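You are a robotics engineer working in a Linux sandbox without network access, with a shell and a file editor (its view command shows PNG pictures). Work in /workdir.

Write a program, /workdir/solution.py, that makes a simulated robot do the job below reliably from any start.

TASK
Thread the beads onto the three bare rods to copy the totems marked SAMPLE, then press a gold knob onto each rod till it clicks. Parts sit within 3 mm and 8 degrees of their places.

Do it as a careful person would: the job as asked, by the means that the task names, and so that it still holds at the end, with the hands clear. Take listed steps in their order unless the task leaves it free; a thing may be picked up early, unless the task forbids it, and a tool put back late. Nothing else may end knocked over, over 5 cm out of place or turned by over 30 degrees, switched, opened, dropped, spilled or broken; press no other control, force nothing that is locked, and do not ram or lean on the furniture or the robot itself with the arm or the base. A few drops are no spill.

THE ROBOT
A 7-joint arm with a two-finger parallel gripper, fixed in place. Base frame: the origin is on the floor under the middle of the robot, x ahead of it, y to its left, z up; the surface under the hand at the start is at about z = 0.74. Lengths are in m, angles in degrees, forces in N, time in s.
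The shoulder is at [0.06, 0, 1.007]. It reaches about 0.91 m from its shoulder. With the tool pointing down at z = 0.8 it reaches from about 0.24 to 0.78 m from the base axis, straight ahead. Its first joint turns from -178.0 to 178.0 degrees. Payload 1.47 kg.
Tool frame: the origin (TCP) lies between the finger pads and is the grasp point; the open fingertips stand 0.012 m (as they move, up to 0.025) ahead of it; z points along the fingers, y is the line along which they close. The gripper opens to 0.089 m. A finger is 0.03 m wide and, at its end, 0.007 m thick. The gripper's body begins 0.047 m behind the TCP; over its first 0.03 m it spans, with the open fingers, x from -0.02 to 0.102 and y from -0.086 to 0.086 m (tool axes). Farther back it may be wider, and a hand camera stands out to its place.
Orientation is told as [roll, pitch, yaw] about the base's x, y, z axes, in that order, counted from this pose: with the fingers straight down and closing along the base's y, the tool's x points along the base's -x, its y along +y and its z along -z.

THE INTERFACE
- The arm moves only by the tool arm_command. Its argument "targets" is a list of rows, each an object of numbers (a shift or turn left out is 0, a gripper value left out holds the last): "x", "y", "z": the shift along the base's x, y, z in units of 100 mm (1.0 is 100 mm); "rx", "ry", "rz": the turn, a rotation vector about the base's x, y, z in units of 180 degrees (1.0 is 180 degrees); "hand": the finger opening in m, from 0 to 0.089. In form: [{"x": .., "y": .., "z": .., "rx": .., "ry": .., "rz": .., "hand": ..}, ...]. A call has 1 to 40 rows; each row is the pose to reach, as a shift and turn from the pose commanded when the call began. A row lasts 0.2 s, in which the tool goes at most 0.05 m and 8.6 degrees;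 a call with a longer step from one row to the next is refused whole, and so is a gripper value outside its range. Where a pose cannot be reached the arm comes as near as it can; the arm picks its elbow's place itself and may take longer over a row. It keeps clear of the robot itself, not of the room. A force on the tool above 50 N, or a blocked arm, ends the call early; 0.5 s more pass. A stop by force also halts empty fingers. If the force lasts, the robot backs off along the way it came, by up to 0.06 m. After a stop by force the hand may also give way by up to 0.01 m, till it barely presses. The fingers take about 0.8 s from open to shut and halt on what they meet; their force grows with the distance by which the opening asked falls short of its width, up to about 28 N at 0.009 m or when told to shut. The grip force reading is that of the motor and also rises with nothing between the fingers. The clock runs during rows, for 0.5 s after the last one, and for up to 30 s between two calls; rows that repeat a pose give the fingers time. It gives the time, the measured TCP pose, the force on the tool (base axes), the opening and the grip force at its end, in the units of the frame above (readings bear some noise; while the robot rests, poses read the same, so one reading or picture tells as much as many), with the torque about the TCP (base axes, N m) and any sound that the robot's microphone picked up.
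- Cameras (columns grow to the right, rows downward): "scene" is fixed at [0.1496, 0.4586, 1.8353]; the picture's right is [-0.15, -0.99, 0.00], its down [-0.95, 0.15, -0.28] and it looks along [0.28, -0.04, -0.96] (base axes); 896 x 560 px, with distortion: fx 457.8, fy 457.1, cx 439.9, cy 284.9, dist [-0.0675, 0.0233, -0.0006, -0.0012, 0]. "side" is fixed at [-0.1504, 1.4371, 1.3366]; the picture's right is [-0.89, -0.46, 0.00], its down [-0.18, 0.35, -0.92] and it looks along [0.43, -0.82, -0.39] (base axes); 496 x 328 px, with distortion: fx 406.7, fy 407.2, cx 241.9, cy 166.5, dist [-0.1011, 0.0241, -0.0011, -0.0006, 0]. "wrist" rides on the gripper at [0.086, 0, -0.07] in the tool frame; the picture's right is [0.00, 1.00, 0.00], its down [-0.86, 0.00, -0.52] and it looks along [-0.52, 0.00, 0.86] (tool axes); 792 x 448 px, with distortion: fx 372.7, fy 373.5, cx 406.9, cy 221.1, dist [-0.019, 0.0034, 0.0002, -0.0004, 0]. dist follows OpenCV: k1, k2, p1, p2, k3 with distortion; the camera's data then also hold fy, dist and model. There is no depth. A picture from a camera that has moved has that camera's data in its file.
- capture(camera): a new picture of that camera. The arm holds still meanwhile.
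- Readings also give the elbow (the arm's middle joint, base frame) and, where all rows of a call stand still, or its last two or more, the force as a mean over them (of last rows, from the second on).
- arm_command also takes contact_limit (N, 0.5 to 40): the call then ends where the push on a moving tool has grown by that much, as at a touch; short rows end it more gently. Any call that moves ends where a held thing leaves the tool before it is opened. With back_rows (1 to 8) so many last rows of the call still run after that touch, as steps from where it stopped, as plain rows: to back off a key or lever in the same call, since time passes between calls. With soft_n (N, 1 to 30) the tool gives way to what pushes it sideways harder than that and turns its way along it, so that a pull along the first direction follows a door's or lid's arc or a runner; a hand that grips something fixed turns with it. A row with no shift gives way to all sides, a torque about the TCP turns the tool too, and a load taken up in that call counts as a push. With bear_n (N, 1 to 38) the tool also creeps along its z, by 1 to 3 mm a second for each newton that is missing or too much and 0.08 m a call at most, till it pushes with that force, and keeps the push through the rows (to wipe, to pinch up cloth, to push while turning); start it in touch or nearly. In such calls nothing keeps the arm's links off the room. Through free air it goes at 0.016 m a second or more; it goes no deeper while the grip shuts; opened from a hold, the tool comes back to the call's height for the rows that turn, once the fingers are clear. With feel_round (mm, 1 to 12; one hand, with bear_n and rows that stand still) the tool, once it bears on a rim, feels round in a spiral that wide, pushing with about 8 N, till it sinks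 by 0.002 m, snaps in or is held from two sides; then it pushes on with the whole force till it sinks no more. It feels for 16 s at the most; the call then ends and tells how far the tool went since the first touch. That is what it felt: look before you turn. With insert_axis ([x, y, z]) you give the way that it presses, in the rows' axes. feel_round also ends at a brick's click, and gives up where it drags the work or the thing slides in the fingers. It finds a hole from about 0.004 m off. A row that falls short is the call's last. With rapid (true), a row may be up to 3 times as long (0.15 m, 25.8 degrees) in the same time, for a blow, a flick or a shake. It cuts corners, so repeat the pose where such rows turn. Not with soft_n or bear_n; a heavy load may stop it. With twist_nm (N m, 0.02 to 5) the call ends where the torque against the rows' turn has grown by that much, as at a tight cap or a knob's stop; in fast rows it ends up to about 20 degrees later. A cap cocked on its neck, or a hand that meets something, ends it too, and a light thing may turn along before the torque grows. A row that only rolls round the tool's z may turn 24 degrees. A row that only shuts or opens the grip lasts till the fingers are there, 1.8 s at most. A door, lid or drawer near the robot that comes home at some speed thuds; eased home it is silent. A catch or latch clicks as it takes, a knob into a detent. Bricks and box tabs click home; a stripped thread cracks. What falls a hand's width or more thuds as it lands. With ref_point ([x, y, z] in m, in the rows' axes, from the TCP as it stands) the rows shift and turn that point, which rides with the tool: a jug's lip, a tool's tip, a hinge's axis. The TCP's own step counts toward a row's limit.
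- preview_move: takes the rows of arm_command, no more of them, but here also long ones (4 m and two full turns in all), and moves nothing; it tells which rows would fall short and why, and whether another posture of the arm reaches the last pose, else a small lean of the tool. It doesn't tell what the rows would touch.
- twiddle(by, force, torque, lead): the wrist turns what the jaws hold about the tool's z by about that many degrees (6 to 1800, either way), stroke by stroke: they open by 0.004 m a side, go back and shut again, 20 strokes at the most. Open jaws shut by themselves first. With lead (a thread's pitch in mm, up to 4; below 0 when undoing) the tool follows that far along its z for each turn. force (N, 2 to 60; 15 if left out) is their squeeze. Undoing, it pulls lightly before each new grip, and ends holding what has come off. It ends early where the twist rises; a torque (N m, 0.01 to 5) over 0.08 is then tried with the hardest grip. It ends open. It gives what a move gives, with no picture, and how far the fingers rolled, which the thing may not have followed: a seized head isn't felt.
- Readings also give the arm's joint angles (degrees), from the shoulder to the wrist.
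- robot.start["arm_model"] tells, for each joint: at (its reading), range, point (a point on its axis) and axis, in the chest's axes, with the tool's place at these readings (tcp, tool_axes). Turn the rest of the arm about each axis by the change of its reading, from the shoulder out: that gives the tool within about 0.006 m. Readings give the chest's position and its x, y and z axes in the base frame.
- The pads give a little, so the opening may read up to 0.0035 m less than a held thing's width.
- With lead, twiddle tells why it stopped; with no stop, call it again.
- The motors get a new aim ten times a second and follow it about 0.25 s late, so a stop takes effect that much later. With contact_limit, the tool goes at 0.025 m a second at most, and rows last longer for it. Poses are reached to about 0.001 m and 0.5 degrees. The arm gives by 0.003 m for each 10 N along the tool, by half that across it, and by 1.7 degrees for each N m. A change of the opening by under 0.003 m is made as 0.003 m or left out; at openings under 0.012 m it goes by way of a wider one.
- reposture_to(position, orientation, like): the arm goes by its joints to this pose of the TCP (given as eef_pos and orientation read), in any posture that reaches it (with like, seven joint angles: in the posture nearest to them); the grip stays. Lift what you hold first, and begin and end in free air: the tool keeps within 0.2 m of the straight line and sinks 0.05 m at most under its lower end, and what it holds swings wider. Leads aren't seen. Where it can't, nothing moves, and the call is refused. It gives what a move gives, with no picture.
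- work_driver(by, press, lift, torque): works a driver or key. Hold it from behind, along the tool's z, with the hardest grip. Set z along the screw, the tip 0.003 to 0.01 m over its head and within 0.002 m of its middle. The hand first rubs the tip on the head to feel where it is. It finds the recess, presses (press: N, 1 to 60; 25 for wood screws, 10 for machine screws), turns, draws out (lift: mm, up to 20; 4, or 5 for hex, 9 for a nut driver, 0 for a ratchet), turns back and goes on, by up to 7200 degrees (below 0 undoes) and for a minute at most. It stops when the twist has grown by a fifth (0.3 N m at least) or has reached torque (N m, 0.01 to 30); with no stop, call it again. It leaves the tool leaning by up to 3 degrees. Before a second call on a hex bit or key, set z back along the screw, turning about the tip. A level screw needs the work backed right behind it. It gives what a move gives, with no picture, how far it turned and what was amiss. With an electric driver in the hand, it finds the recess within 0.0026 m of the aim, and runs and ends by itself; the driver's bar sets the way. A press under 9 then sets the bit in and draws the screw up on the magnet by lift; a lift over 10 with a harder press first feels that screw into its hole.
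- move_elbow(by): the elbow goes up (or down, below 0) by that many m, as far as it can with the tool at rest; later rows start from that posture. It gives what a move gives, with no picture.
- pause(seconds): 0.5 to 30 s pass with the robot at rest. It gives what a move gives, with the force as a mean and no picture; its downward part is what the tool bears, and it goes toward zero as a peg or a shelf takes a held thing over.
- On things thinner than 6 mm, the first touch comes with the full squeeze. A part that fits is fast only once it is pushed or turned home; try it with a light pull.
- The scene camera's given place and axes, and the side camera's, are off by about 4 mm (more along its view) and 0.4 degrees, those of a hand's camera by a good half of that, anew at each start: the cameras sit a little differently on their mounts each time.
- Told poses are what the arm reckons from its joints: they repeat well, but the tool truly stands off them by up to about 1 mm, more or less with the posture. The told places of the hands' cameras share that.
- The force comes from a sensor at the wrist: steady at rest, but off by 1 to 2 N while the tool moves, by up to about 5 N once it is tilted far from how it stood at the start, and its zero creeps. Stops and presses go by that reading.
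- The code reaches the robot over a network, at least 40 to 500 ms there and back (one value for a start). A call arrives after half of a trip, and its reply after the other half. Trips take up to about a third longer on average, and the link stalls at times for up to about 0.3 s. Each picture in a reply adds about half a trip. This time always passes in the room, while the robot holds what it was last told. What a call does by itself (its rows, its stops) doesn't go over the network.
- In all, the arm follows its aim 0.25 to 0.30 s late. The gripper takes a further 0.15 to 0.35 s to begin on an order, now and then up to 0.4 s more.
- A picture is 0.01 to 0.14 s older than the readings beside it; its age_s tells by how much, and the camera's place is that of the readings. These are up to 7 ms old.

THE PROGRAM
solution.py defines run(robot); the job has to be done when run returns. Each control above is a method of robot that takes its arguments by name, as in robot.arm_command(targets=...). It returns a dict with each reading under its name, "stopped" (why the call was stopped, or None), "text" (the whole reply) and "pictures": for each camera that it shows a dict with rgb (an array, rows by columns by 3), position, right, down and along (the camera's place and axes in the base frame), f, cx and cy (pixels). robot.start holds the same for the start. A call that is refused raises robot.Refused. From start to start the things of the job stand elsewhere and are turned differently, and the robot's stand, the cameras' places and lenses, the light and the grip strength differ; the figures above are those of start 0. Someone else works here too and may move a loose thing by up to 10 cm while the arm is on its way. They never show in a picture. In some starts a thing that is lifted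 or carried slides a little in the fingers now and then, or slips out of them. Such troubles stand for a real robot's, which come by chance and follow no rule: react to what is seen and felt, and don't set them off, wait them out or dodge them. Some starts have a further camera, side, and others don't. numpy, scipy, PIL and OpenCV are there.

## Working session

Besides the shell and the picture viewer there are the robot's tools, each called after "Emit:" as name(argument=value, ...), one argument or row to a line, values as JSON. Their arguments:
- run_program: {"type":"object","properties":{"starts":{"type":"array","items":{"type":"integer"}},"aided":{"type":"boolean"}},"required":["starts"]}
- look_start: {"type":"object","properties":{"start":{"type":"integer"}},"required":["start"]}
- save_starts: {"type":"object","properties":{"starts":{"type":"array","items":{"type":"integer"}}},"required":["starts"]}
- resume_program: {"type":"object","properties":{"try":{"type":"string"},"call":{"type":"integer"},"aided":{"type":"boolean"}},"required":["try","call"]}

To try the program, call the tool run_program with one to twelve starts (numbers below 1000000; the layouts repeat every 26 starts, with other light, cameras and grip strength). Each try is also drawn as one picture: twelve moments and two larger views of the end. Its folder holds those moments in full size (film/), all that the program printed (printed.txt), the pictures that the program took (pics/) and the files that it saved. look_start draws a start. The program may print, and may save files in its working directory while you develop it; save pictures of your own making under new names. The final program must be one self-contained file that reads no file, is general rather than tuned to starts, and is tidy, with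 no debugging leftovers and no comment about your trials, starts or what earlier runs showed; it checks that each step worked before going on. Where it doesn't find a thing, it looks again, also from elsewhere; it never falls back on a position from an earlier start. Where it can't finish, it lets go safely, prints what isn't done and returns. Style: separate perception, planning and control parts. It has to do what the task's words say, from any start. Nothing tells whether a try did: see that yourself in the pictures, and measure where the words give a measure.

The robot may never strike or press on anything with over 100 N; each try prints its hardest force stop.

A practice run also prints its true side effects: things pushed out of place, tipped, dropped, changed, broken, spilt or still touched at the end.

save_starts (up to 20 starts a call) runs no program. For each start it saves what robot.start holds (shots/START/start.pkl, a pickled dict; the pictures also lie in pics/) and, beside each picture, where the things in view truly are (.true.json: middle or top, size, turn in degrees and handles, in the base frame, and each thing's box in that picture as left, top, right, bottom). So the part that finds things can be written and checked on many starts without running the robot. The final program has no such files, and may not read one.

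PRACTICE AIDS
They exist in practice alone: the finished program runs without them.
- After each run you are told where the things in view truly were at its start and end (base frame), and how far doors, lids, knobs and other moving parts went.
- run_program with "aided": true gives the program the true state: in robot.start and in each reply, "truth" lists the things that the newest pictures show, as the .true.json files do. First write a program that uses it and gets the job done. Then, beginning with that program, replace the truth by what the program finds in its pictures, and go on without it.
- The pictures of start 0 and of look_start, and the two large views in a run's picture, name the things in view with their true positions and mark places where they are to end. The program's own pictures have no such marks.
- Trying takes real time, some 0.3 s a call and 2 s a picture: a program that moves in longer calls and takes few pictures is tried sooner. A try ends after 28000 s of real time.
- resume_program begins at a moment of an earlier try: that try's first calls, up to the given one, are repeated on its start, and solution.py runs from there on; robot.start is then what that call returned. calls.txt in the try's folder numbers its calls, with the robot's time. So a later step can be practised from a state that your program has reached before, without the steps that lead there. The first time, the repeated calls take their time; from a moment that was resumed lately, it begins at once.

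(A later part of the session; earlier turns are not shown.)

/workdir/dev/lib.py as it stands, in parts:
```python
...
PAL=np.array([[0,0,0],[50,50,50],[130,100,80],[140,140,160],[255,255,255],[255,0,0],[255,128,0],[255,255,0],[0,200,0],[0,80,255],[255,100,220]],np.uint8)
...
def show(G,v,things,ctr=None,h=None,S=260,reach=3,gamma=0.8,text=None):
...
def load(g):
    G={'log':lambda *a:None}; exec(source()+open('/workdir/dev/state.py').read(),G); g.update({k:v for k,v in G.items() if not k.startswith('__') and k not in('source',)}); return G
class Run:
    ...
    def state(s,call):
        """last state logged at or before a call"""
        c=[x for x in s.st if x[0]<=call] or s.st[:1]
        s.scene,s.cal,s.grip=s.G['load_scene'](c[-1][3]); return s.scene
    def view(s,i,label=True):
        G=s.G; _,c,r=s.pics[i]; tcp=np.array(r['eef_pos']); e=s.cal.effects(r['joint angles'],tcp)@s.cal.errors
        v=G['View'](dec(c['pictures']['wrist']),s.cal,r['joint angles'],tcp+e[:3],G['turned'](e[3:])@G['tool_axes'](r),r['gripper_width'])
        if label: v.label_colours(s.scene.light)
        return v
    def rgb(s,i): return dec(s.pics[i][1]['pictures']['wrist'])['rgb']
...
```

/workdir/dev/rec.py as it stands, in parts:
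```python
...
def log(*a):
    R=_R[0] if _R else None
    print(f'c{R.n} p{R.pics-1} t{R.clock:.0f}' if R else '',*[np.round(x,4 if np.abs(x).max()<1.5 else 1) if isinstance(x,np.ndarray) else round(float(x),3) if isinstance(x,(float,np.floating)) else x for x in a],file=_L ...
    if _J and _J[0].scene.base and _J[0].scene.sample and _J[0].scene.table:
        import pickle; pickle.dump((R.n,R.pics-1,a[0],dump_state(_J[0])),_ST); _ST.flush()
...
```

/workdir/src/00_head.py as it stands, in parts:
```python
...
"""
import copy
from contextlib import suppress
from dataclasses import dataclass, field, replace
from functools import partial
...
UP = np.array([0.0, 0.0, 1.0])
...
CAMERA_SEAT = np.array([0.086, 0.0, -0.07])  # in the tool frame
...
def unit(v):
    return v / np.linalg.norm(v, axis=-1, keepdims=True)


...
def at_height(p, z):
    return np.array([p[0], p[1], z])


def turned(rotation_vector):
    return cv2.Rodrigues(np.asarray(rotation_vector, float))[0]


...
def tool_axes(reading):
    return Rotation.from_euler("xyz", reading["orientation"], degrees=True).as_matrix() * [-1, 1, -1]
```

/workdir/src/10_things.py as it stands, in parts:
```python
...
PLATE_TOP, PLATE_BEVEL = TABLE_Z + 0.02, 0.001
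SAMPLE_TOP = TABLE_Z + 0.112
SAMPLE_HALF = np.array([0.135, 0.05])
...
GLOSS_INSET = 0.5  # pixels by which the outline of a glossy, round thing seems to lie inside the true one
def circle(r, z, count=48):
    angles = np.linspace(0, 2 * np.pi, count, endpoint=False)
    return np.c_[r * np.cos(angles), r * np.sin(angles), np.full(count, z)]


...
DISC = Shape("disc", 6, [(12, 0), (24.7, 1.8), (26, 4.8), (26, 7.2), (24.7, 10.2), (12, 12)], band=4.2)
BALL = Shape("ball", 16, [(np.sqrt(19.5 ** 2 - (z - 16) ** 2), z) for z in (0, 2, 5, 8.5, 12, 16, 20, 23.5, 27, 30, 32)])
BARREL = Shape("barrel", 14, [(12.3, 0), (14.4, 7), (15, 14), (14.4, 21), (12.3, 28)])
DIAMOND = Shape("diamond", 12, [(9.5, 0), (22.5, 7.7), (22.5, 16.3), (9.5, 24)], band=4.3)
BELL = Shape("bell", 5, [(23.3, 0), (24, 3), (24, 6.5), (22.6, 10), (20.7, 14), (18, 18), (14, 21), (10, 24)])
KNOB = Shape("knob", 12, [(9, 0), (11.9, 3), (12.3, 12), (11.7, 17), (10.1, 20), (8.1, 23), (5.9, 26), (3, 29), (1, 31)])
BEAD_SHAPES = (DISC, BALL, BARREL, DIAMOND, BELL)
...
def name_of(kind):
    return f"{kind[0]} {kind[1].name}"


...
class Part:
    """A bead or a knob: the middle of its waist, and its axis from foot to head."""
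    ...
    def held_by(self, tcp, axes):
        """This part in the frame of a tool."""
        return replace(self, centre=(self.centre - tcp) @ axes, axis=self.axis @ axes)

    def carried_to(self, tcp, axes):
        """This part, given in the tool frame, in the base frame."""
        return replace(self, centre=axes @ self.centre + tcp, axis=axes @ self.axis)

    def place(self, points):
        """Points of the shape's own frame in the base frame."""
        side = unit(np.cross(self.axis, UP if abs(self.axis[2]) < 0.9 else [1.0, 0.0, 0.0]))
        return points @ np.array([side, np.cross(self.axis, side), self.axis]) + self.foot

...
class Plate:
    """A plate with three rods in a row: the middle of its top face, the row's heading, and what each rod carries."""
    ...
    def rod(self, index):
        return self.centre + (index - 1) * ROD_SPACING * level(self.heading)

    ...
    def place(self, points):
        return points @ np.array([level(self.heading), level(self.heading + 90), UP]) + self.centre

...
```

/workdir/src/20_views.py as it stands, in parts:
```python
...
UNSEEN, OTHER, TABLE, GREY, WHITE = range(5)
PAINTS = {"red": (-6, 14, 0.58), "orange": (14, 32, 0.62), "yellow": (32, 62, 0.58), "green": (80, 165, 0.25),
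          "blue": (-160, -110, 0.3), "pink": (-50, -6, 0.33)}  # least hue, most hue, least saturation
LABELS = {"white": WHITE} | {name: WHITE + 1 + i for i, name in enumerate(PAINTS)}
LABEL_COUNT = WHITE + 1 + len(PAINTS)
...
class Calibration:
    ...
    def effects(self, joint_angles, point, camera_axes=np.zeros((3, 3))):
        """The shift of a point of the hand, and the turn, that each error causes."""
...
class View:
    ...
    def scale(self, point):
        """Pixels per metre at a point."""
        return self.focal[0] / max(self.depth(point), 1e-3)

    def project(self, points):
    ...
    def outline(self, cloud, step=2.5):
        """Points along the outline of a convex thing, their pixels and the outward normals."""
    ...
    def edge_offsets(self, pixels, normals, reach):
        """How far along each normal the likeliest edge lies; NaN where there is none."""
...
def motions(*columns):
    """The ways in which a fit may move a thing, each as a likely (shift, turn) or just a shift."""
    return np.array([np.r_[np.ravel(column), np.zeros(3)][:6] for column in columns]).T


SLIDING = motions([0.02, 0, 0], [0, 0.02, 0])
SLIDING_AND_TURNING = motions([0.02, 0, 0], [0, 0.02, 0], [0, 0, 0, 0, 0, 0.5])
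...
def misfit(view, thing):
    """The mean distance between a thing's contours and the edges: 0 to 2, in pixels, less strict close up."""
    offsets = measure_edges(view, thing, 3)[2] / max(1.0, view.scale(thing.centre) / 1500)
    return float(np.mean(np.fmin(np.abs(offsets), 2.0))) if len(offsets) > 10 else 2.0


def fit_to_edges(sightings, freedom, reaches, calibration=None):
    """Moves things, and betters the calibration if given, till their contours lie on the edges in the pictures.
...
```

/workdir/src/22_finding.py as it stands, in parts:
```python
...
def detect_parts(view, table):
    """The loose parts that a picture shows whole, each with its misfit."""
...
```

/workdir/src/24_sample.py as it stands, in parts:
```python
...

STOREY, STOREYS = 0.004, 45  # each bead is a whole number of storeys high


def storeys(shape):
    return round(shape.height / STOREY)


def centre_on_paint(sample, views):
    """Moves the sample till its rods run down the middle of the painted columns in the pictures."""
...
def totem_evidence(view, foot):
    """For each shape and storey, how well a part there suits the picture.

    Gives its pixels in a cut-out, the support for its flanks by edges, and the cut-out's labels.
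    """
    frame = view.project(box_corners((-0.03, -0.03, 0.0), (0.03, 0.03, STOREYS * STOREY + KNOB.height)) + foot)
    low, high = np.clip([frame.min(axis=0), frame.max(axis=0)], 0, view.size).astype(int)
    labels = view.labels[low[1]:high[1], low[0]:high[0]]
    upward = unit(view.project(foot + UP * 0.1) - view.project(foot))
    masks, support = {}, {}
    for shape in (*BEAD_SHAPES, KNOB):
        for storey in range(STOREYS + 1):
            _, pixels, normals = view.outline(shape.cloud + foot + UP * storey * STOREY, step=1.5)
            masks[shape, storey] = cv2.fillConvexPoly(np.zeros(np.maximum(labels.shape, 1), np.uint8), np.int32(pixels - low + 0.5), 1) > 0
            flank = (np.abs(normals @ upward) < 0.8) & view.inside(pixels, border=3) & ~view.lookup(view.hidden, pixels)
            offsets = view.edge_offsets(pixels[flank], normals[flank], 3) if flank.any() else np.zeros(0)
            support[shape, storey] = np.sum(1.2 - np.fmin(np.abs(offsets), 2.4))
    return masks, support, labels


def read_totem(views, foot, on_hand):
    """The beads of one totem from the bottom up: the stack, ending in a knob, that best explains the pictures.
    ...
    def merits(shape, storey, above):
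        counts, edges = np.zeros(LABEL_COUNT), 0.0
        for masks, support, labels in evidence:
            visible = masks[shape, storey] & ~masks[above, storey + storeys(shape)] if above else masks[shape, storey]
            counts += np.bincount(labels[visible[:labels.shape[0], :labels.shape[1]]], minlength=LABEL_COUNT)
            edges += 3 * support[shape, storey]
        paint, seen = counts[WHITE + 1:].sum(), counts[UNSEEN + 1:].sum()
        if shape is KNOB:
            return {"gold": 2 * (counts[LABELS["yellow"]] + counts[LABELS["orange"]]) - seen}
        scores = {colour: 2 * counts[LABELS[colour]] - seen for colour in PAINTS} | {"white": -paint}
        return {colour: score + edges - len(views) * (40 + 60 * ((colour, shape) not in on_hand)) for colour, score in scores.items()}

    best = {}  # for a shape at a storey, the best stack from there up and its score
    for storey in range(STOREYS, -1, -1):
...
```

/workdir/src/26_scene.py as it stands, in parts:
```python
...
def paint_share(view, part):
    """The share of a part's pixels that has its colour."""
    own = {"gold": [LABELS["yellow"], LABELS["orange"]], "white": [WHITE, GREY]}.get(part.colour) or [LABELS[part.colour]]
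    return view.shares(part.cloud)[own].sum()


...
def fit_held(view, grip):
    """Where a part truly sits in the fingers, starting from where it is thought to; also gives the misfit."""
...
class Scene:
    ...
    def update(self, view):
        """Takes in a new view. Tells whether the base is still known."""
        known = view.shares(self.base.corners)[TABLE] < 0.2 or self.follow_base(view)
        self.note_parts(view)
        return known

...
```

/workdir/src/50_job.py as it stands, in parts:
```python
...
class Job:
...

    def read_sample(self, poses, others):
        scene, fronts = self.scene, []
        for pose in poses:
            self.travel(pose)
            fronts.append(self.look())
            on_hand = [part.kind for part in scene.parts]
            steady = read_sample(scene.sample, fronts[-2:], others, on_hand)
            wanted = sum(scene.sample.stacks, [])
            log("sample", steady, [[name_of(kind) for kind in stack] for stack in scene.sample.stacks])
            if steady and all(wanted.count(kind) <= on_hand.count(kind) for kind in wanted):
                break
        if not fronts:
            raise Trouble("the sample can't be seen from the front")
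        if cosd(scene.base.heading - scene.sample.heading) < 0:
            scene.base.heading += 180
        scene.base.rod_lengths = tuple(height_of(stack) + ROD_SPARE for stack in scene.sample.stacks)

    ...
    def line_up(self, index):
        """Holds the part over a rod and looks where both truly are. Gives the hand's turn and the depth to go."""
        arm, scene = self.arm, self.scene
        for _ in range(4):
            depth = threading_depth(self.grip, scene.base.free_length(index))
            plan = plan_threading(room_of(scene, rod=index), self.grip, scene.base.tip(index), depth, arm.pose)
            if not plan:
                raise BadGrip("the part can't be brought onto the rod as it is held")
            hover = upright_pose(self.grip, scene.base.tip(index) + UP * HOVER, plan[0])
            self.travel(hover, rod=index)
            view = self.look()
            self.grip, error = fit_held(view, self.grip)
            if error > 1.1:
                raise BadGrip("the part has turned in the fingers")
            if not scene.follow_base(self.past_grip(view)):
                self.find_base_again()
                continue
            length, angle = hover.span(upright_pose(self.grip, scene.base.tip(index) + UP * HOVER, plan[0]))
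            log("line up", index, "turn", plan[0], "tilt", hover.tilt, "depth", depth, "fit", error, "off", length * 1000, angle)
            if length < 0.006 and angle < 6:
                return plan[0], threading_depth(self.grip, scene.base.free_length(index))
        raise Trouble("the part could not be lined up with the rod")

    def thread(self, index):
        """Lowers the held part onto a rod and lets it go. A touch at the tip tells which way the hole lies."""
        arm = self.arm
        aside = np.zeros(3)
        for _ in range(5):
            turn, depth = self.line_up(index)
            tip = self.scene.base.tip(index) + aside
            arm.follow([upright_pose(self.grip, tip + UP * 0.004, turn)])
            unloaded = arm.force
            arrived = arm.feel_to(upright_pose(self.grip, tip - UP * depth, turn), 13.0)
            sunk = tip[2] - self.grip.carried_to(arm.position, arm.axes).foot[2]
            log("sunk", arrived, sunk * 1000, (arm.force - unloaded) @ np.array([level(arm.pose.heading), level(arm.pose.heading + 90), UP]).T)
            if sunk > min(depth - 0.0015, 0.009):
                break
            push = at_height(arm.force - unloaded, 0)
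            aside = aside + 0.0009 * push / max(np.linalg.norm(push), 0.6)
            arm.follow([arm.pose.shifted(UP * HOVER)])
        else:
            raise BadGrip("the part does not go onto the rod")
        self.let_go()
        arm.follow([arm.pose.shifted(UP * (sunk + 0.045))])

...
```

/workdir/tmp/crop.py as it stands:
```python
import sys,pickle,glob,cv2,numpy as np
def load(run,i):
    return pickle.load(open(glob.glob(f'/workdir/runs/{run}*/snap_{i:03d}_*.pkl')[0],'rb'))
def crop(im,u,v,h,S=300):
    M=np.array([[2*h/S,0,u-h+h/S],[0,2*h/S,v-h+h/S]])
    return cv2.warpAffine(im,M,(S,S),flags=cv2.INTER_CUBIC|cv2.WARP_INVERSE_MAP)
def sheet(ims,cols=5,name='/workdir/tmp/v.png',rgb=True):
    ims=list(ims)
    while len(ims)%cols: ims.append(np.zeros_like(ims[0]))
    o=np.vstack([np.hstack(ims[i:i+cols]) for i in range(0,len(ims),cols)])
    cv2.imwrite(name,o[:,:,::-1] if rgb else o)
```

View /workdir/tmp/v.png

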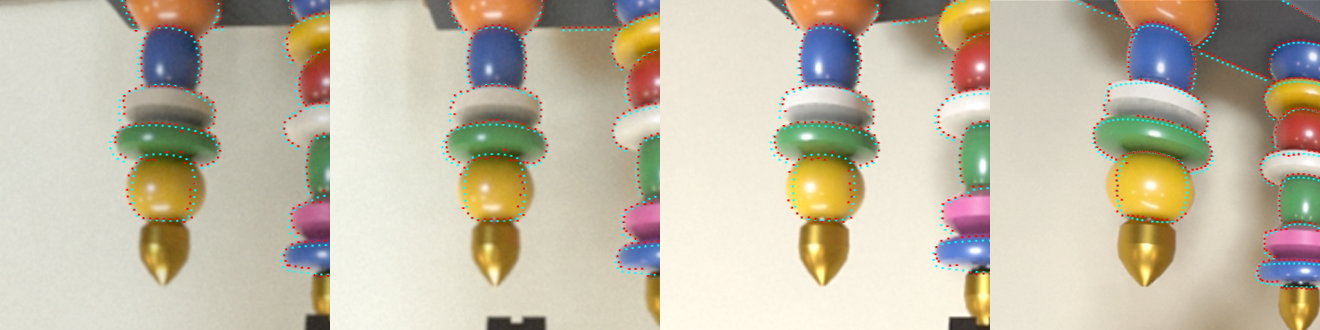

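```bash
cd /workdir && cat > tmp/a.py <<'E'
import sys; sys.path.insert(0,'dev')
from lib import *
G=load(globals()); ims=[]
for run,ps,c in (('016_start55',(10,11),31),('016_start60',(11,12),50),('016_start52',(10,),31),('016_start74',(11,),33)):
    R=Run(G,run); sc=R.state(c); S=sc.sample; S.stacks[2][-1]=('yellow',BALL)
    V=[R.view(i) for i in ps]; O=[R.view(i) for i in range(min(ps))]
    c0=S.centre.copy(); fit_to_edges([(v,S) for v in V+O],{S:np.c_[SLIDING_AND_TURNING,motions([0,0,0.005])]},(8,5,3,2)); print(run,(S.centre-c0)*1000,S.centre)
    v=V[0]; c=v.project(S.rod(2)+UP*0.09); h=v.scale(S.rod(2))*0.075
    ims.append(show(G,v,[S],c,h,S=330)); ims.append(crop(PAL[v.labels],*c,h,330))
    m,s,l=totem_evidence(v,S.rod(2))
    for sh in (BALL,BARREL):
        print(sh.name,np.bincount(l[m[sh,22]&~m[KNOB,22+storeys(sh)]],minlength=LABEL_COUNT),round(s[sh,22],1),'knob',np.bincount(l[m[KNOB,22+storeys(sh)]],minlength=LABEL_COUNT))
sheet(ims,4)
E
python3 tmp/a.py
```

```text
016_start55 [ 0.7271  1.3971 -1.979 ] [0.3081 0.8498 0.85  ]
ball [   0  416   20    0    0    0    0 1284   32    0    0] -1.8 knob [  0 204  30   0   0   0   4 790   0   0   0]
barrel [   0  167   15    0    0    0    0 1074   49    0    0] -35.5 knob [  0 154  31   0   0   0   4 837   0   0   0]
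016_start60 [ 0.5809  0.9394 -2.2962] [0.4922 0.7228 0.8497]
ball [   0  404    0    0    0    0    0 1250    7    0    0] 19.5 knob [  0 198   1   0   0   0   0 763   0   0   0]
barrel [   0  187    0    0    0    0    0 1033   12    0    0] -37.7 knob [  0 175   1   0   0   0   0 789   0   0   0]
016_start52 [ 1.2431  0.6776 -1.956 ] [0.6541 0.6576 0.85  ]
ball [   0  310   22    0   18    0    0 1783    0    0    0] 25.9 knob [   0   74   39    0   35    0  105 1005    0    0    0]
barrel [   0  160    0    0   16    0    0 1396   16    0    0] -48.2 knob [   0   73   45    0   18    0  105 1007    0    0    0]
016_start74 [ 0.4183  0.047  -0.5248] [0.8501 0.1486 0.8515]
ball [   0  270    9    0    9    0    0 1465   26    0    0] 19.7 knob [  0  85  35   0  23   0  24 883   0   0   0]
barrel [   0  121    0    0    7    0    0 1157   36    0    0] -31.5 knob [  0  90  33   0   9   0  24 895   0   0   0]
```

View /workdir/tmp/v.png

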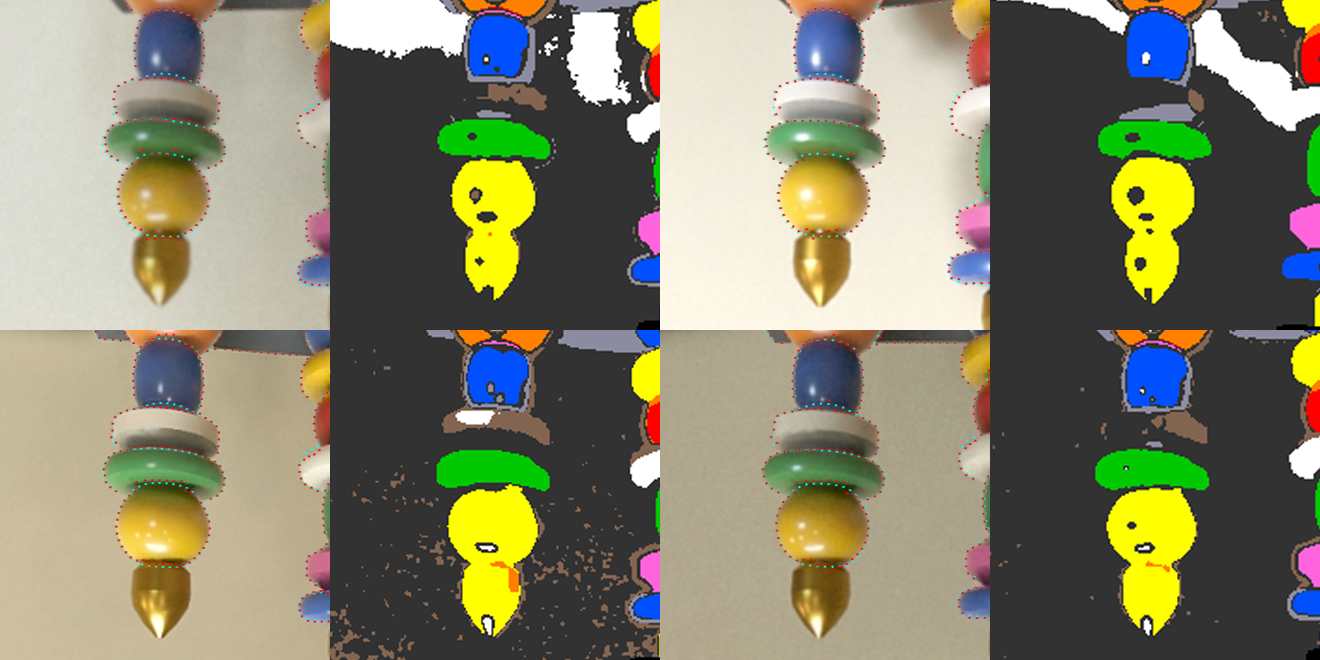

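```bash
cd /workdir && cat > tmp/ed.py <<'E'
def sub(f,a,b,n=1):
    f='/workdir/src/'+[x for x in __import__('os').listdir('/workdir/src') if x.startswith(f)][0]
    s=open(f).read(); assert s.count(a)>=1,(f,a); open(f,'w').write(s.replace(a,b) if n==0 else s.replace(a,b,n))
def between(f,a,b,new):
    f='/workdir/src/'+[x for x in __import__('os').listdir('/workdir/src') if x.startswith(f)][0]
    s=open(f).read(); i=s.index(a); j=s.index(b,i) if b else len(s); open(f,'w').write(s[:i]+new+s[j:])
E
python3 - <<'E'
import sys; sys.path.insert(0,'tmp'); from ed import *
sub('10','TABLE_Z + 0.112','TABLE_Z + 0.11')
sub('24','''    labels = view.labels[low[1]:high[1], low[0]:high[0]]
''','''    paint = cv2.dilate(view.labels * (view.labels > WHITE), np.ones((3, 3)))  # glossy rims look pale
    labels = np.where((paint > 0) & (view.labels <= WHITE), paint, view.labels)[low[1]:high[1], low[0]:high[0]]
''')
sub('24','offsets = view.edge_offsets(pixels[flank], normals[flank], 3) if','offsets = view.edge_offsets((pixels - GLOSS_INSET * normals)[flank], normals[flank], 3) if')
between('24','    for _ in range(4):\n        stacks = [read',None,'''    for _ in range(5):
        stacks = []
        for index in range(3):
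            used = sum(sample.stacks[:index] + sample.stacks[index + 1:], [])
            stacks.append(read_totem(fronts, sample.rod(index), Counter(on_hand) - Counter(used)))
        if stacks == sample.stacks:
            return True
        sample.stacks = stacks
        fit_to_edges([(view, sample) for view in fronts + others], {sample: SLIDING_AND_TURNING}, (8, 5, 3, 2))
    return False
''')
sub('00','import copy\n','import copy\nfrom collections import Counter\n')
E
cat > tmp/rd.py <<'E'
import sys; sys.path.insert(0,'dev')
from lib import *
G=load(globals())
TRUE=[['green bell', 'white ball', 'pink disc', 'yellow barrel', 'blue diamond'], ['blue bell', 'yellow disc', 'red ball', 'white disc', 'green barrel', 'pink diamond', 'blue disc'], ['orange bell', 'blue barrel', 'white diamond', 'green disc', 'yellow ball']]
SH={s.name:s for s in BEAD_SHAPES}; TK=[[(n.split()[0],SH[n.split()[1]]) for n in t] for t in TRUE]
for run in sys.argv[1:]:
    R=Run(G,run); c,i=[(x[0],x[1]) for x in R.st if x[2]=='sample'][0]; sc=R.state(c); S=sc.sample; S.centre[2]=SAMPLE_TOP; S.stacks=TK
    V=[R.view(i)]; O=[R.view(k) for k in range(i)]
    fit_to_edges([(v,S) for v in V+O],{S:SLIDING_AND_TURNING},(8,5,3,2)); out=[]
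    for d in ([0,0,0],[0,0,2],[0,0,-2],[2,0,0],[-2,0,0],[0,4,0],[0,-4,0]):
        r=[[name_of(k) for k in read_totem(V,S.rod(k)+(S.place(np.array(d)/1000)-S.centre),[])] for k in range(3)]
        out.append('ok' if r==TRUE else str([x for k in range(3) for x in r[k] if x not in TRUE[k]]))
    print(run,out,flush=True)
E
(python3 tmp/rd.py 016_start55 016_start60 & python3 tmp/rd.py 016_start52 016_start74; wait)
```

```text
016_start52 ['ok', 'ok', "['white diamond', 'pink diamond', 'yellow bell', 'red bell', 'white barrel']", "['white diamond', 'pink diamond']", "['white diamond', 'pink diamond']", "['white diamond', 'pink diamond']", "['white diamond', 'pink diamond']"]
016_start55 ['ok', 'ok', "['white diamond', 'pink diamond', 'yellow bell', 'red bell']", "['white diamond', 'pink diamond']", "['white diamond', 'pink diamond']", 'ok', "['white diamond', 'pink diamond']"]
016_start60 ['ok', 'ok', "['white diamond', 'pink diamond', 'yellow bell', 'red bell']", "['white diamond', 'pink diamond']", "['white diamond', 'pink diamond']", 'ok', "['white diamond', 'pink diamond']"]
016_start74 ["['white diamond', 'pink diamond']", 'ok', "['green disc', 'green diamond', 'white bell', 'blue barrel', 'orange barrel']", "['white diamond', 'pink diamond', 'yellow bell', 'red bell']", "['white diamond', 'pink diamond', 'green ball', 'blue ball', 'white disc', 'green diamond', 'yellow barrel']", "['white diamond', 'pink diamond']", "['green disc', 'white disc', 'pink diamond', 'blue barrel', 'orange barrel']"]
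```

```bash
cd /workdir && cat > tmp/a.py <<'E'
import sys; sys.path.insert(0,'dev')
from lib import *
G=load(globals()); ims=[]
for run in ('016_start74','016_start52'):
    R=Run(G,run); c,i=[(x[0],x[1]) for x in R.st if x[2]=='sample'][0]; sc=R.state(c); S=sc.sample; S.centre[2]=SAMPLE_TOP
    v=R.view(i); O=[R.view(k) for k in range(i)]
    fit_to_edges([(w,S) for w in [v]+O],{S:SLIDING_AND_TURNING},(8,5,3,2))
    c=v.project(S.centre+UP*0.08); h=v.scale(S.centre)*0.125
    ims.append(show(G,v,[S],c,h,S=620)); ims.append(crop(PAL[v.labels],*c,h,620))
    m,s,l=totem_evidence(v,S.rod(0))
    for st in ([BELL,BALL,DISC,BARREL,DIAMOND,KNOB],[BELL,DIAMOND,DIAMOND,BARREL,DIAMOND,KNOB]):
        z=0
        for a,b in zip(st,st[1:]):
            print(a.name,z,np.bincount(l[m[a,z]&~m[b,z+storeys(a)]],minlength=LABEL_COUNT)[1:],round(s[a,z])); z+=storeys(a)
sheet([im[110:520] for im in ims],2)
E
python3 tmp/a.py
```

```text
bell 0 [  30    0   33   14    0    0    0 1838    0    0] 11
ball 6 [630 464  18 133   0   0   0 148   0   0] 16
disc 14 [  78  100    0    0    0    0    0    0    0 1122] 12
barrel 17 [  4  32   0   4  41 260 838   0   0  76] 34
diamond 24 [  81   52   61    0    0    0  160    0 1074    0] 6
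bell 0 [  26    0   33   14    0    0    0 1857    0    0] 11
diamond 6 [733 433  15 133   0   0   0 131   0   0] -34
diamond 12 [ 114   90    3    0   40   32    0    0    0 1107] -12
barrel 18 [ 14  32   0   4   1 220 984   0   0   0] 26
diamond 25 [  90   39   97    0    0    0   22    0 1188    0] 4
bell 0 [  41    0    0   13    0    0    0 1847    0    0] 23
ball 6 [254 908   0 131   0   0   0 107   0   1] 25
disc 14 [ 104   71    0    0    4    4    0    0    0 1085] 23
barrel 17 [  0   0   0   0  66 332 822   0   0  27] 45
diamond 24 [  33   75   56    0    0   64   70    0 1131    0] 18
bell 0 [  38    0    0   13    0    0    0 1871    0    0] 23
diamond 6 [325 895   0 131   0   0   0  83   0   0] -33
diamond 12 [  63  128    0    0   70   67    0    0    0 1043] -17
barrel 18 [  8  28   3   0   0 314 899   0   4   0] 14
diamond 25 [  57  101   49    0    0    1   43    0 1167    0] 5
```

View /workdir/tmp/v.png

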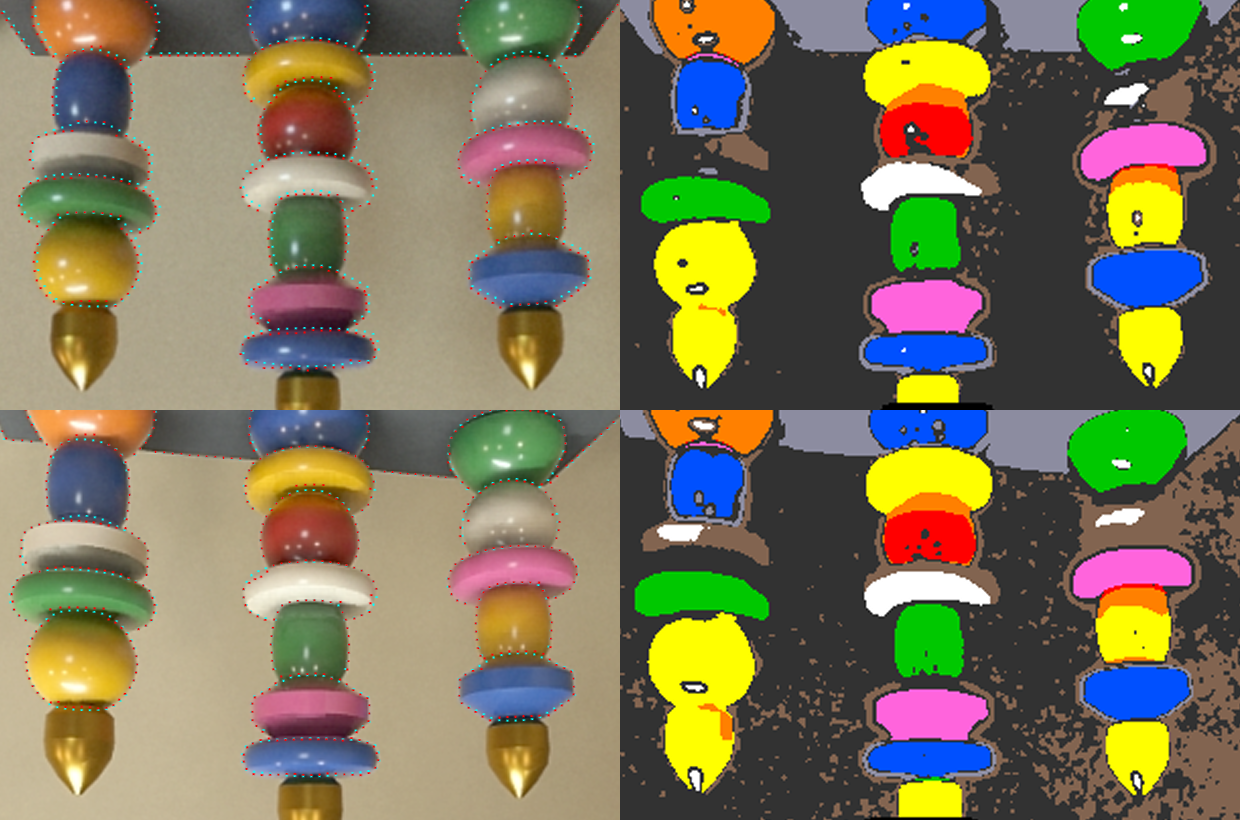

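```bash
cd /workdir && python3 - <<'E'
import sys; sys.path.insert(0,'tmp'); from ed import *
sub('24','edges += 3 * support[shape, storey]','edges += EDGE_WEIGHT * support[shape, storey]')
sub('24','''STOREY, STOREYS = 0.004, 45  # each bead is a whole number of storeys high
''','''STOREY, STOREYS = 0.004, 45  # each bead is a whole number of storeys high
EDGE_WEIGHT = 8  # of a contour point against a pixel of paint
TINGES = {"red": "orange", "yellow": "orange", "orange": "red", "pink": "red"}  # what a neighbour's glow makes of a paint
''')
sub('24','''        scores = {colour: 2 * counts[LABELS[colour]] - seen for colour in PAINTS} | {"white": -paint}
''','''        scores = {colour: 2 * counts[LABELS[colour]] - seen for colour in PAINTS} | {"white": -paint}
        for colour, tinge in TINGES.items():
            scores[colour] += 1.5 * min(counts[LABELS[tinge]], 0.4 * counts[LABELS[colour]])
''')
E
cat > tmp/rd.py <<'E'
import sys; sys.path.insert(0,'dev')
from lib import *
G=load(globals())
TRUE=[['green bell', 'white ball', 'pink disc', 'yellow barrel', 'blue diamond'], ['blue bell', 'yellow disc', 'red ball', 'white disc', 'green barrel', 'pink diamond', 'blue disc'], ['orange bell', 'blue barrel', 'white diamond', 'green disc', 'yellow ball']]
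SH={s.name:s for s in BEAD_SHAPES}; TK=[[(n.split()[0],SH[n.split()[1]]) for n in t] for t in TRUE]
te=G['totem_evidence']; cache={}
def cached(v,foot):
    k=(id(v),*foot)
    if k not in cache: cache[k]=te(v,foot)
    return cache[k]
G['totem_evidence']=cached
for run in sys.argv[1:]:
    R=Run(G,run); c,i=[(x[0],x[1]) for x in R.st if x[2]=='sample'][0]; sc=R.state(c); S=sc.sample; S.centre[2]=SAMPLE_TOP; S.stacks=TK
    V=[R.view(i)]; O=[R.view(k) for k in range(i)]
    fit_to_edges([(v,S) for v in V+O],{S:SLIDING_AND_TURNING},(8,5,3,2)); out={}
    for d in ([0,0,0],[0,0,1.5],[0,0,-1.5],[1,0,0],[-1,0,0],[0,4,0],[0,-4,0]):
        cache.clear()
        for w in (3,5,8,12):
            G['EDGE_WEIGHT']=w
            r=[[name_of(k) for k in read_totem(V,S.rod(k)+(S.place(np.array(d)/1000)-S.centre),[])] for k in range(3)]
            out[w]=out.get(w,'')+' '+''.join('.' if r[k]==TRUE[k] else 'X' for k in range(3))
    print(run,out,flush=True)
E
(python3 tmp/rd.py 016_start55 016_start60 & python3 tmp/rd.py 016_start52 016_start74; wait)
```

```text
016_start55 {3: ' ... ... X.. ... ... ... X..', 5: ' ... ... X.. ... ... ... X..', 8: ' ... ... X.. ... ... ... X..', 12: ' ... ... ... ... ... ... ...'}
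016_start52 {3: ' ... ... XX. X.. ... X.. X..', 5: ' ... ... X.. ... ... X.. X..', 8: ' ... ... X.. ... ... X.. X..', 12: ' ... ... ... ... ... X.. X..'}
016_start60 {3: ' ... ... X.. ... ... ... X..', 5: ' ... ... X.. ... ... ... ...', 8: ' ... ... X.. ... ... ... ..X', 12: ' ... ... ... ... ... ... ..X'}
016_start74 {3: ' XX. ... XXX X.. XX. X.. XXX', 5: ' X.. ... XXX X.. XX. X.. XXX', 8: ' ... ... XXX X.. XX. ..X XXX', 12: ' ... ... XXX ... XXX ..X XXX'}
```

```bash
cd /workdir && python3 - <<'E'
import sys; sys.path.insert(0,'tmp'); from ed import *
sub('24','EDGE_WEIGHT = 8 ','EDGE_WEIGHT = 10 ')
sub('24','(40 + 60 * (','(40 + 150 * (')
sub('24','{sample: SLIDING_AND_TURNING}, (8, 5, 3, 2))','{sample: np.c_[SLIDING_AND_TURNING, motions(0.003 * UP)]}, (8, 5, 3, 2))')
E
cat > tmp/rd.py <<'E'
import sys; sys.path.insert(0,'dev')
from lib import *
G=load(globals())
TRUE=[['green bell', 'white ball', 'pink disc', 'yellow barrel', 'blue diamond'], ['blue bell', 'yellow disc', 'red ball', 'white disc', 'green barrel', 'pink diamond', 'blue disc'], ['orange bell', 'blue barrel', 'white diamond', 'green disc', 'yellow ball']]
for run in sys.argv[1:]:
    R=Run(G,run); c,i=[(x[0],x[1]) for x in R.st if x[2]=='sample'][0]; sc=R.state(c); S0=sc.sample
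    V=[R.view(i)]; O=[R.view(k) for k in range(i)]; out=''
    for inv in ([],[p.kind for p in sc.parts]):
      for dz in (0,-2,2):
        S=Plate(at_height(S0.centre,SAMPLE_TOP+dz/1000)+np.random.randn(3)*[.004,.004,0],S0.heading+2); ok=read_sample(S,V,O,inv)
        out+=' '+''.join('.' if [name_of(x) for x in S.stacks[k]]==TRUE[k] else 'X' for k in range(3))+('' if ok else '?')+f'{S.centre[2]*1000-850:.1f}'
      out+=' |'
    print(run,out,flush=True)
E
time (python3 tmp/rd.py 016_start55 016_start60 & python3 tmp/rd.py 016_start52 016_start74; wait)
```

```text
016_start52  ...0.0 XXX-3.7 ...0.0 | ...0.0 XXX-3.7 ...0.0 |
016_start55  ...0.1 ...0.1 ...0.1 | ...0.1 ...0.1 ...0.1 |
016_start74  ...1.5 XXX-2.5 ...1.5 | ...1.5 XXX-2.4 ...1.5 |
016_start60  ...-0.2 ...-0.2 ...-0.2 | ...-0.2 ...-0.2 ...-0.2 |
real	1m18.582s
user	2m22.142s
sys	0m2.797s
```

```bash
cd /workdir && python3 - <<'E'
import sys; sys.path.insert(0,'tmp'); from ed import *
between('24','def read_sample(',None,'''def settled_reading(sample, fronts, others, on_hand):
    """Reads the three totems, and corrects the sample's place by their outlines, till the reading stays the same."""
    for _ in range(5):
        stacks = []
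        for index in range(3):
            used = sum(sample.stacks[:index] + sample.stacks[index + 1:], [])
            stacks.append(read_totem(fronts, sample.rod(index), Counter(on_hand) - Counter(used)))
        if stacks == sample.stacks:
            break
        sample.stacks = stacks
        fit_to_edges([(view, sample) for view in fronts + others], {sample: np.c_[SLIDING_AND_TURNING, motions(0.003 * UP)]}, (8, 5, 3, 2))
    return sample


def read_sample(sample, fronts, others, on_hand):
    """The sample with its beads. A small error of height misleads, so the best of two readings is taken."""
    centre_on_paint(sample, fronts + others)
    readings = [settled_reading(Plate(at_height(sample.centre, SAMPLE_TOP + lift), sample.heading), fronts, others, on_hand)
                for lift in (0.0, 0.003)]
    return min(readings, key=lambda reading: sum(misfit(view, reading) for view in fronts))
''')
sub('50','''            steady = read_sample(scene.sample, fronts[-2:], others, on_hand)
            wanted = sum(scene.sample.stacks, [])
            log("sample", steady, [[name_of(kind) for kind in stack] for stack in scene.sample.stacks])
            if steady and all(wanted.count(kind) <= on_hand.count(kind) for kind in wanted):
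                break
''','''            earlier, scene.sample = scene.sample, read_sample(scene.sample, fronts[-2:], others, on_hand)
            log("sample", round(scene.sample.centre[2], 4), [[name_of(kind) for kind in stack] for stack in scene.sample.stacks])
            lacking = Counter(sum(scene.sample.stacks, [])) - Counter(on_hand)
            if not lacking or len(fronts) > 2 and earlier.stacks == scene.sample.stacks:
                break
''')
E
sed -i 's/S=Plate(at_height(S0.centre,SAMPLE_TOP+dz\/1000)\(.*\); ok=read_sample(S,V,O,inv)/G["SAMPLE_TOP"]=0.85+dz\/1000; S=Plate(at_height(S0.centre,SAMPLE_TOP)\1; S=read_sample(S,V,O,inv); ok=True/; s/for inv in (\[\],/for inv in (/; s/for p in sc.parts\]):/for p in sc.parts],):/; s/for dz in (0,-2,2)/for dz in (0,-2,2)/' tmp/rd.py; time (python3 tmp/rd.py 016_start55 016_start60 & python3 tmp/rd.py 016_start52 016_start74; wait)
cat > tmp/a.py <<'E'
import sys; sys.path.insert(0,'dev')
from lib import *
G=load(globals()); ims=[]
for run,c,i,k in (('016_start52',240,63,'blue barrel'),('016_start60',345,85,'gold knob')):
    R=Run(G,run); sc=R.state(c-3); v=R.view(i); im=v.rgb.copy()
    for p in sc.parts:
        for q in v.outline(p.cloud)[1]: cv2.circle(im,tuple(np.int32(q)),1,(0,255,255),-1)
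        if name_of(p.kind)==k: print(p.centre,v.project(p.centre),v.tcp)
    ims.append(cv2.resize(im,None,fx=0.8,fy=0.8))
sheet(ims,2)
E
python3 tmp/a.py
```

```text
016_start52  ...0.0 ...0.0 ...0.0 |
016_start55  ...0.1 ...0.1 ...0.1 |
016_start60  ...-0.2 ...-0.2 ...-0.2 |
016_start74  ...1.5 ...1.5 ...1.5 |
[0.6271 0.4817 0.754 ] [404.4678 273.6588] [0.6158 0.4477 0.9893]
[0.4647 0.243  0.7523] [447.8168 387.4306] [0.5115 0.2693 0.9905]
[0.5502 0.2603 0.7523] [406.8321 293.6912] [0.5115 0.2693 0.9905]
real	1m9.686s
user	2m11.548s
sys	0m1.689s
```

View /workdir/tmp/v.png

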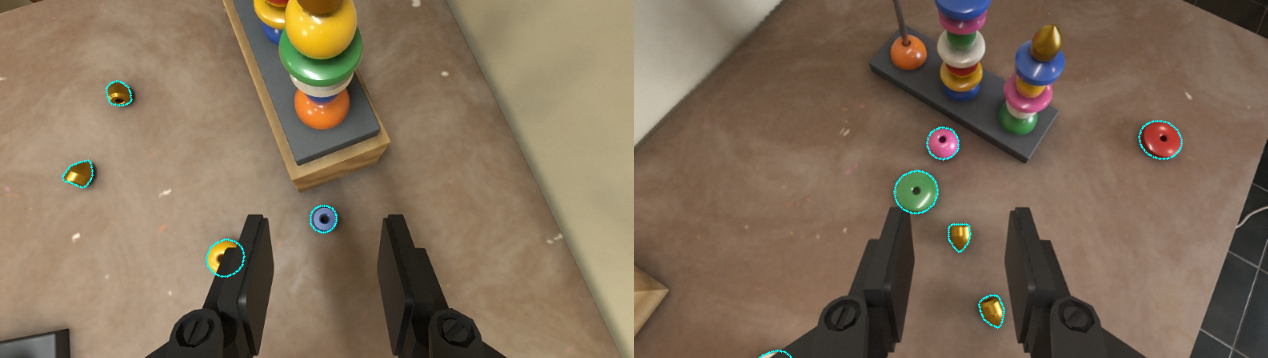

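```bash
cd /workdir && cat > tmp/a.py <<'E'
import sys; sys.path.insert(0,'dev')
from lib import *
import copy
G=load(globals()); ims=[]
for run,c,i,k in (('016_start52',240,63,'blue barrel'),('016_start60',345,85,'gold knob')):
    R=Run(G,run); sc=R.state(c-3); v=R.view(i)
    p=[p for p in sc.parts if name_of(p.kind)==k][-1]
    sc.update(v); q=min(sc.parts,key=lambda q:np.linalg.norm(q.centre-p.centre))
    n=copy.copy(q); fit_to_edges([(v,n)],{n:SLIDING/4 if n.upright else SLIDING_AND_TURNING/4},(5,4,2,2))
    print(name_of(q.kind),(q.centre-p.centre)*1000,q.axis,misfit(v,p),misfit(v,n),paint_share(v,p),[(name_of(a.kind),round(e,2)) for a,e in detect_parts(v,sc.table)])
    ims+=[show(G,v,[n],S=300),crop(PAL[v.labels],*v.project(n.centre),28,300)]
sheet(ims,4)
E
python3 tmp/a.py
```

```text
blue barrel [0. 0. 0.] [0. 0. 1.] 1.15701281533186 1.0730154602788389 0.35543478260869565 [('gold knob', 0.6), ('gold knob', 0.5)]
gold knob [ 0.0072 -0.8466  0.    ] [-0.9764  0.1487 -0.1564] 1.2361466668080539 0.9465835786424577 0.757537688442211 [('red disc', 0.2), ('gold knob', 0.31), ('gold knob', 0.34), ('pink ball', 0.22)]
```

View /workdir/tmp/v.png

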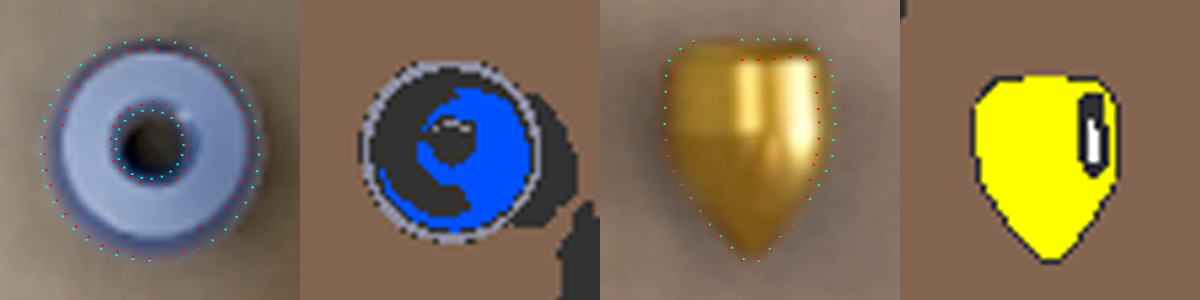

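```bash
cd /workdir && cat > tmp/held.py <<'E'
import sys; sys.path.insert(0,'dev')
from lib import *
import re,collections
G=load(globals()); ims=[]
def cases(pattern):
    for d in sorted(glob.glob(f'/workdir/runs/{pattern}*')):
        run=d.split('/')[-1]; R=Run(G,run); lines=open(d+'/dev.txt').read().split('\n'); sunk={int(l.split()[0][1:]):l for l in lines if ' sunk ' in l}
        for a,b in zip(R.st,R.st[1:]):
            pass
        last=None
        for k,x in enumerate(R.st):
            if x[2]=='gripped': last=k
            if x[2] in('put down','TROUBLE'): last=None
            if x[2]=='base' and last is not None and x[3]['grip'] is not None and x[1]==R.st[last][1]+1:
                prior=[y for y in R.st[last+1:k]]; R.state(x[0]); v=R.view(x[1]); g=x[3]['grip']; fit=R.grip
                # grasp-time estimate
                c=R.st[last]; p=[Part(t[0],fit.shape,t[2],t[3]) for t,_ in c[3]['parts'] if t[:2]==g[:2]]; r=R.L[c[0]][2]; tcp=np.array(r['eef_pos']); cal=G['load_scene'](c[3])[1]; e=cal.effects(r['joint angles'],tcp)@cal.errors
                tcp=tcp+e[:3]; ax=turned(e[3:])@tool_axes(r); p=min(p,key=lambda p:np.linalg.norm(p.centre-tcp)); old=p.held_by(tcp,ax); old.centre=old.centre*[1,0,1]; old.axis=unit(old.axis*[1,0,1])
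                s=sunk.get(x[0]+2,''); n=re.findall(r'-?\d+\.?\d*(?:e-?\d+)?',s.split('sunk')[-1]); F=('STOP' if 'False' in s else f'{float(n[1]):.0f},{float(n[2]):.0f}') if s else ''
                yield run,R,v,old,F; last=None
if __name__=='__main__':
    T=collections.defaultdict(list)
    for run,R,v,old,F in cases(sys.argv[1]):
        fit,err=fit_held(v,old); ray=unit(old.centre-CAMERA_SEAT); d=(fit.centre-old.centre)*1000; ac=np.array([ray[2],0,-ray[0]])
        T[old.shape.name].append(f'{run[-2:]}{old.colour[:2]} {d@ray:.1f}/{d@ac:.1f}/{d[1]:.1f}/{np.degrees(np.cross(old.axis,fit.axis)[1]):.0f}°[{F}]')
        if old.shape is KNOB: ims.append(show(G,v,[fit.carried_to(v.tcp,v.tool_axes)],S=240,text=run[-2:]+' '+F))
    for k in T: print(k,' '.join(T[k]))
    sheet(ims,5)
E
python3 tmp/held.py 016
```

```text
bell 52gr 2.8/1.6/0.5/-1°[-0,-0] 52bl -0.4/-0.1/0.4/-1°[-0,0] 52or -0.8/-0.0/0.3/-1°[-0,-0] 55gr 0.7/-0.5/-0.3/-0°[1,-0] 55bl 0.6/-0.5/-0.6/-1°[-1,0] 55or 1.0/-0.2/-0.5/-0°[STOP] 60gr 0.5/-0.1/0.4/-1°[0,0] 60bl -0.2/0.5/0.1/-0°[0,0] 60or -0.8/0.2/0.2/0°[-0,-0] 74gr -1.6/-0.3/0.8/-1°[STOP] 74bl -0.1/-0.3/0.6/0°[-0,0] 74or -0.3/-0.7/0.4/1°[0,-0]
ball 52wh 1.0/0.1/0.3/2°[-0,0] 52re 2.0/0.0/0.3/2°[-3,-1] 55wh 1.2/0.2/-0.4/1°[-3,-1] 55re 2.0/-0.0/-0.5/1°[-3,1] 60wh 2.1/0.2/0.2/1°[-0,0] 60re 1.0/0.4/0.3/1°[-1,-0] 74wh -0.8/-0.3/0.7/-1°[-1,-0] 74re 0.9/0.1/0.4/1°[-0,0] 74ye 1.5/-0.1/0.5/2°[STOP]
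disc 52pi 0.1/-0.4/0.4/0°[-0,0] 52ye 0.2/-0.7/0.4/-0°[0,-0] 52wh 0.5/-0.1/0.5/0°[0,0] 52bl -0.3/-1.2/0.5/-1°[-0,1] 55pi 0.4/0.1/-0.8/0°[-0,0] 55ye 1.0/-0.2/-0.7/-0°[STOP] 55wh 1.5/0.7/-0.4/0°[0,-0] 55bl 0.5/0.0/-0.5/-0°[-3,0] 55gr 1.3/0.4/-1.0/0°[-4,1] 60pi 1.3/0.3/0.2/0°[0,0] 60ye 0.6/0.4/0.3/0°[0,0] 60wh -1.1/-0.4/0.6/-3°[-0,-0] 60bl 0.8/0.1/0.5/0°[0,-0] 74pi -2.8/0.8/0.7/-3°[STOP] 74ye 0.4/-0.4/0.5/0°[-0,0] 74wh 0.1/0.2/0.7/0°[0,-0] 74bl 0.3/-0.5/0.6/0°[-1,0] 74gr 0.2/0.1/0.6/-0°[-0,0]
barrel 52ye 0.3/-0.8/0.5/-0°[-0,0] 52gr 0.1/-0.2/0.4/-0°[0,0] 55ye 0.9/0.1/-0.6/-1°[-0,-0] 55gr 0.9/-0.9/-0.6/-0°[-5,-1] 55bl 0.5/-0.2/-1.4/-0°[-4,2] 60ye 1.2/-0.2/0.1/-0°[-0,1] 60gr -0.6/0.4/0.1/-0°[0,-0] 74ye -1.4/0.6/0.3/1°[0,-1] 74gr -1.3/0.4/0.6/0°[0,-0] 74bl -1.5/1.2/0.5/1°[0,-0]
diamond 52bl -0.4/-0.4/0.5/-0°[0,0] 52pi 0.3/0.0/0.3/-1°[-0,-0] 55bl 0.4/0.3/-0.6/0°[-0,-0] 55pi 0.0/0.1/-0.4/0°[-0,0] 55wh -0.2/-0.2/-0.6/0°[-0,-0] 60bl 0.6/-0.3/0.5/0°[0,0] 60pi -0.3/0.3/0.4/0°[-0,-1] 74bl -0.5/-0.1/0.5/1°[0,-0] 74pi 0.3/0.9/0.7/-9°[] 74wh 0.1/0.3/0.7/-0°[-0,-0]
knob 52go -4.8/-0.5/-0.1/4°[STOP] 52go -1.4/-1.0/0.0/1°[3,1] 55go -0.5/-1.1/0.6/-0°[STOP] 55go -0.9/-0.0/-0.6/0°[0,-0] 60go -1.3/-0.1/-0.1/-0°[STOP] 74go -2.0/-0.6/-0.5/-1°[-0,1] 74go -0.3/0.6/-0.3/-0°[STOP] 74go -1.8/-1.1/0.1/-1°[1,1]
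```

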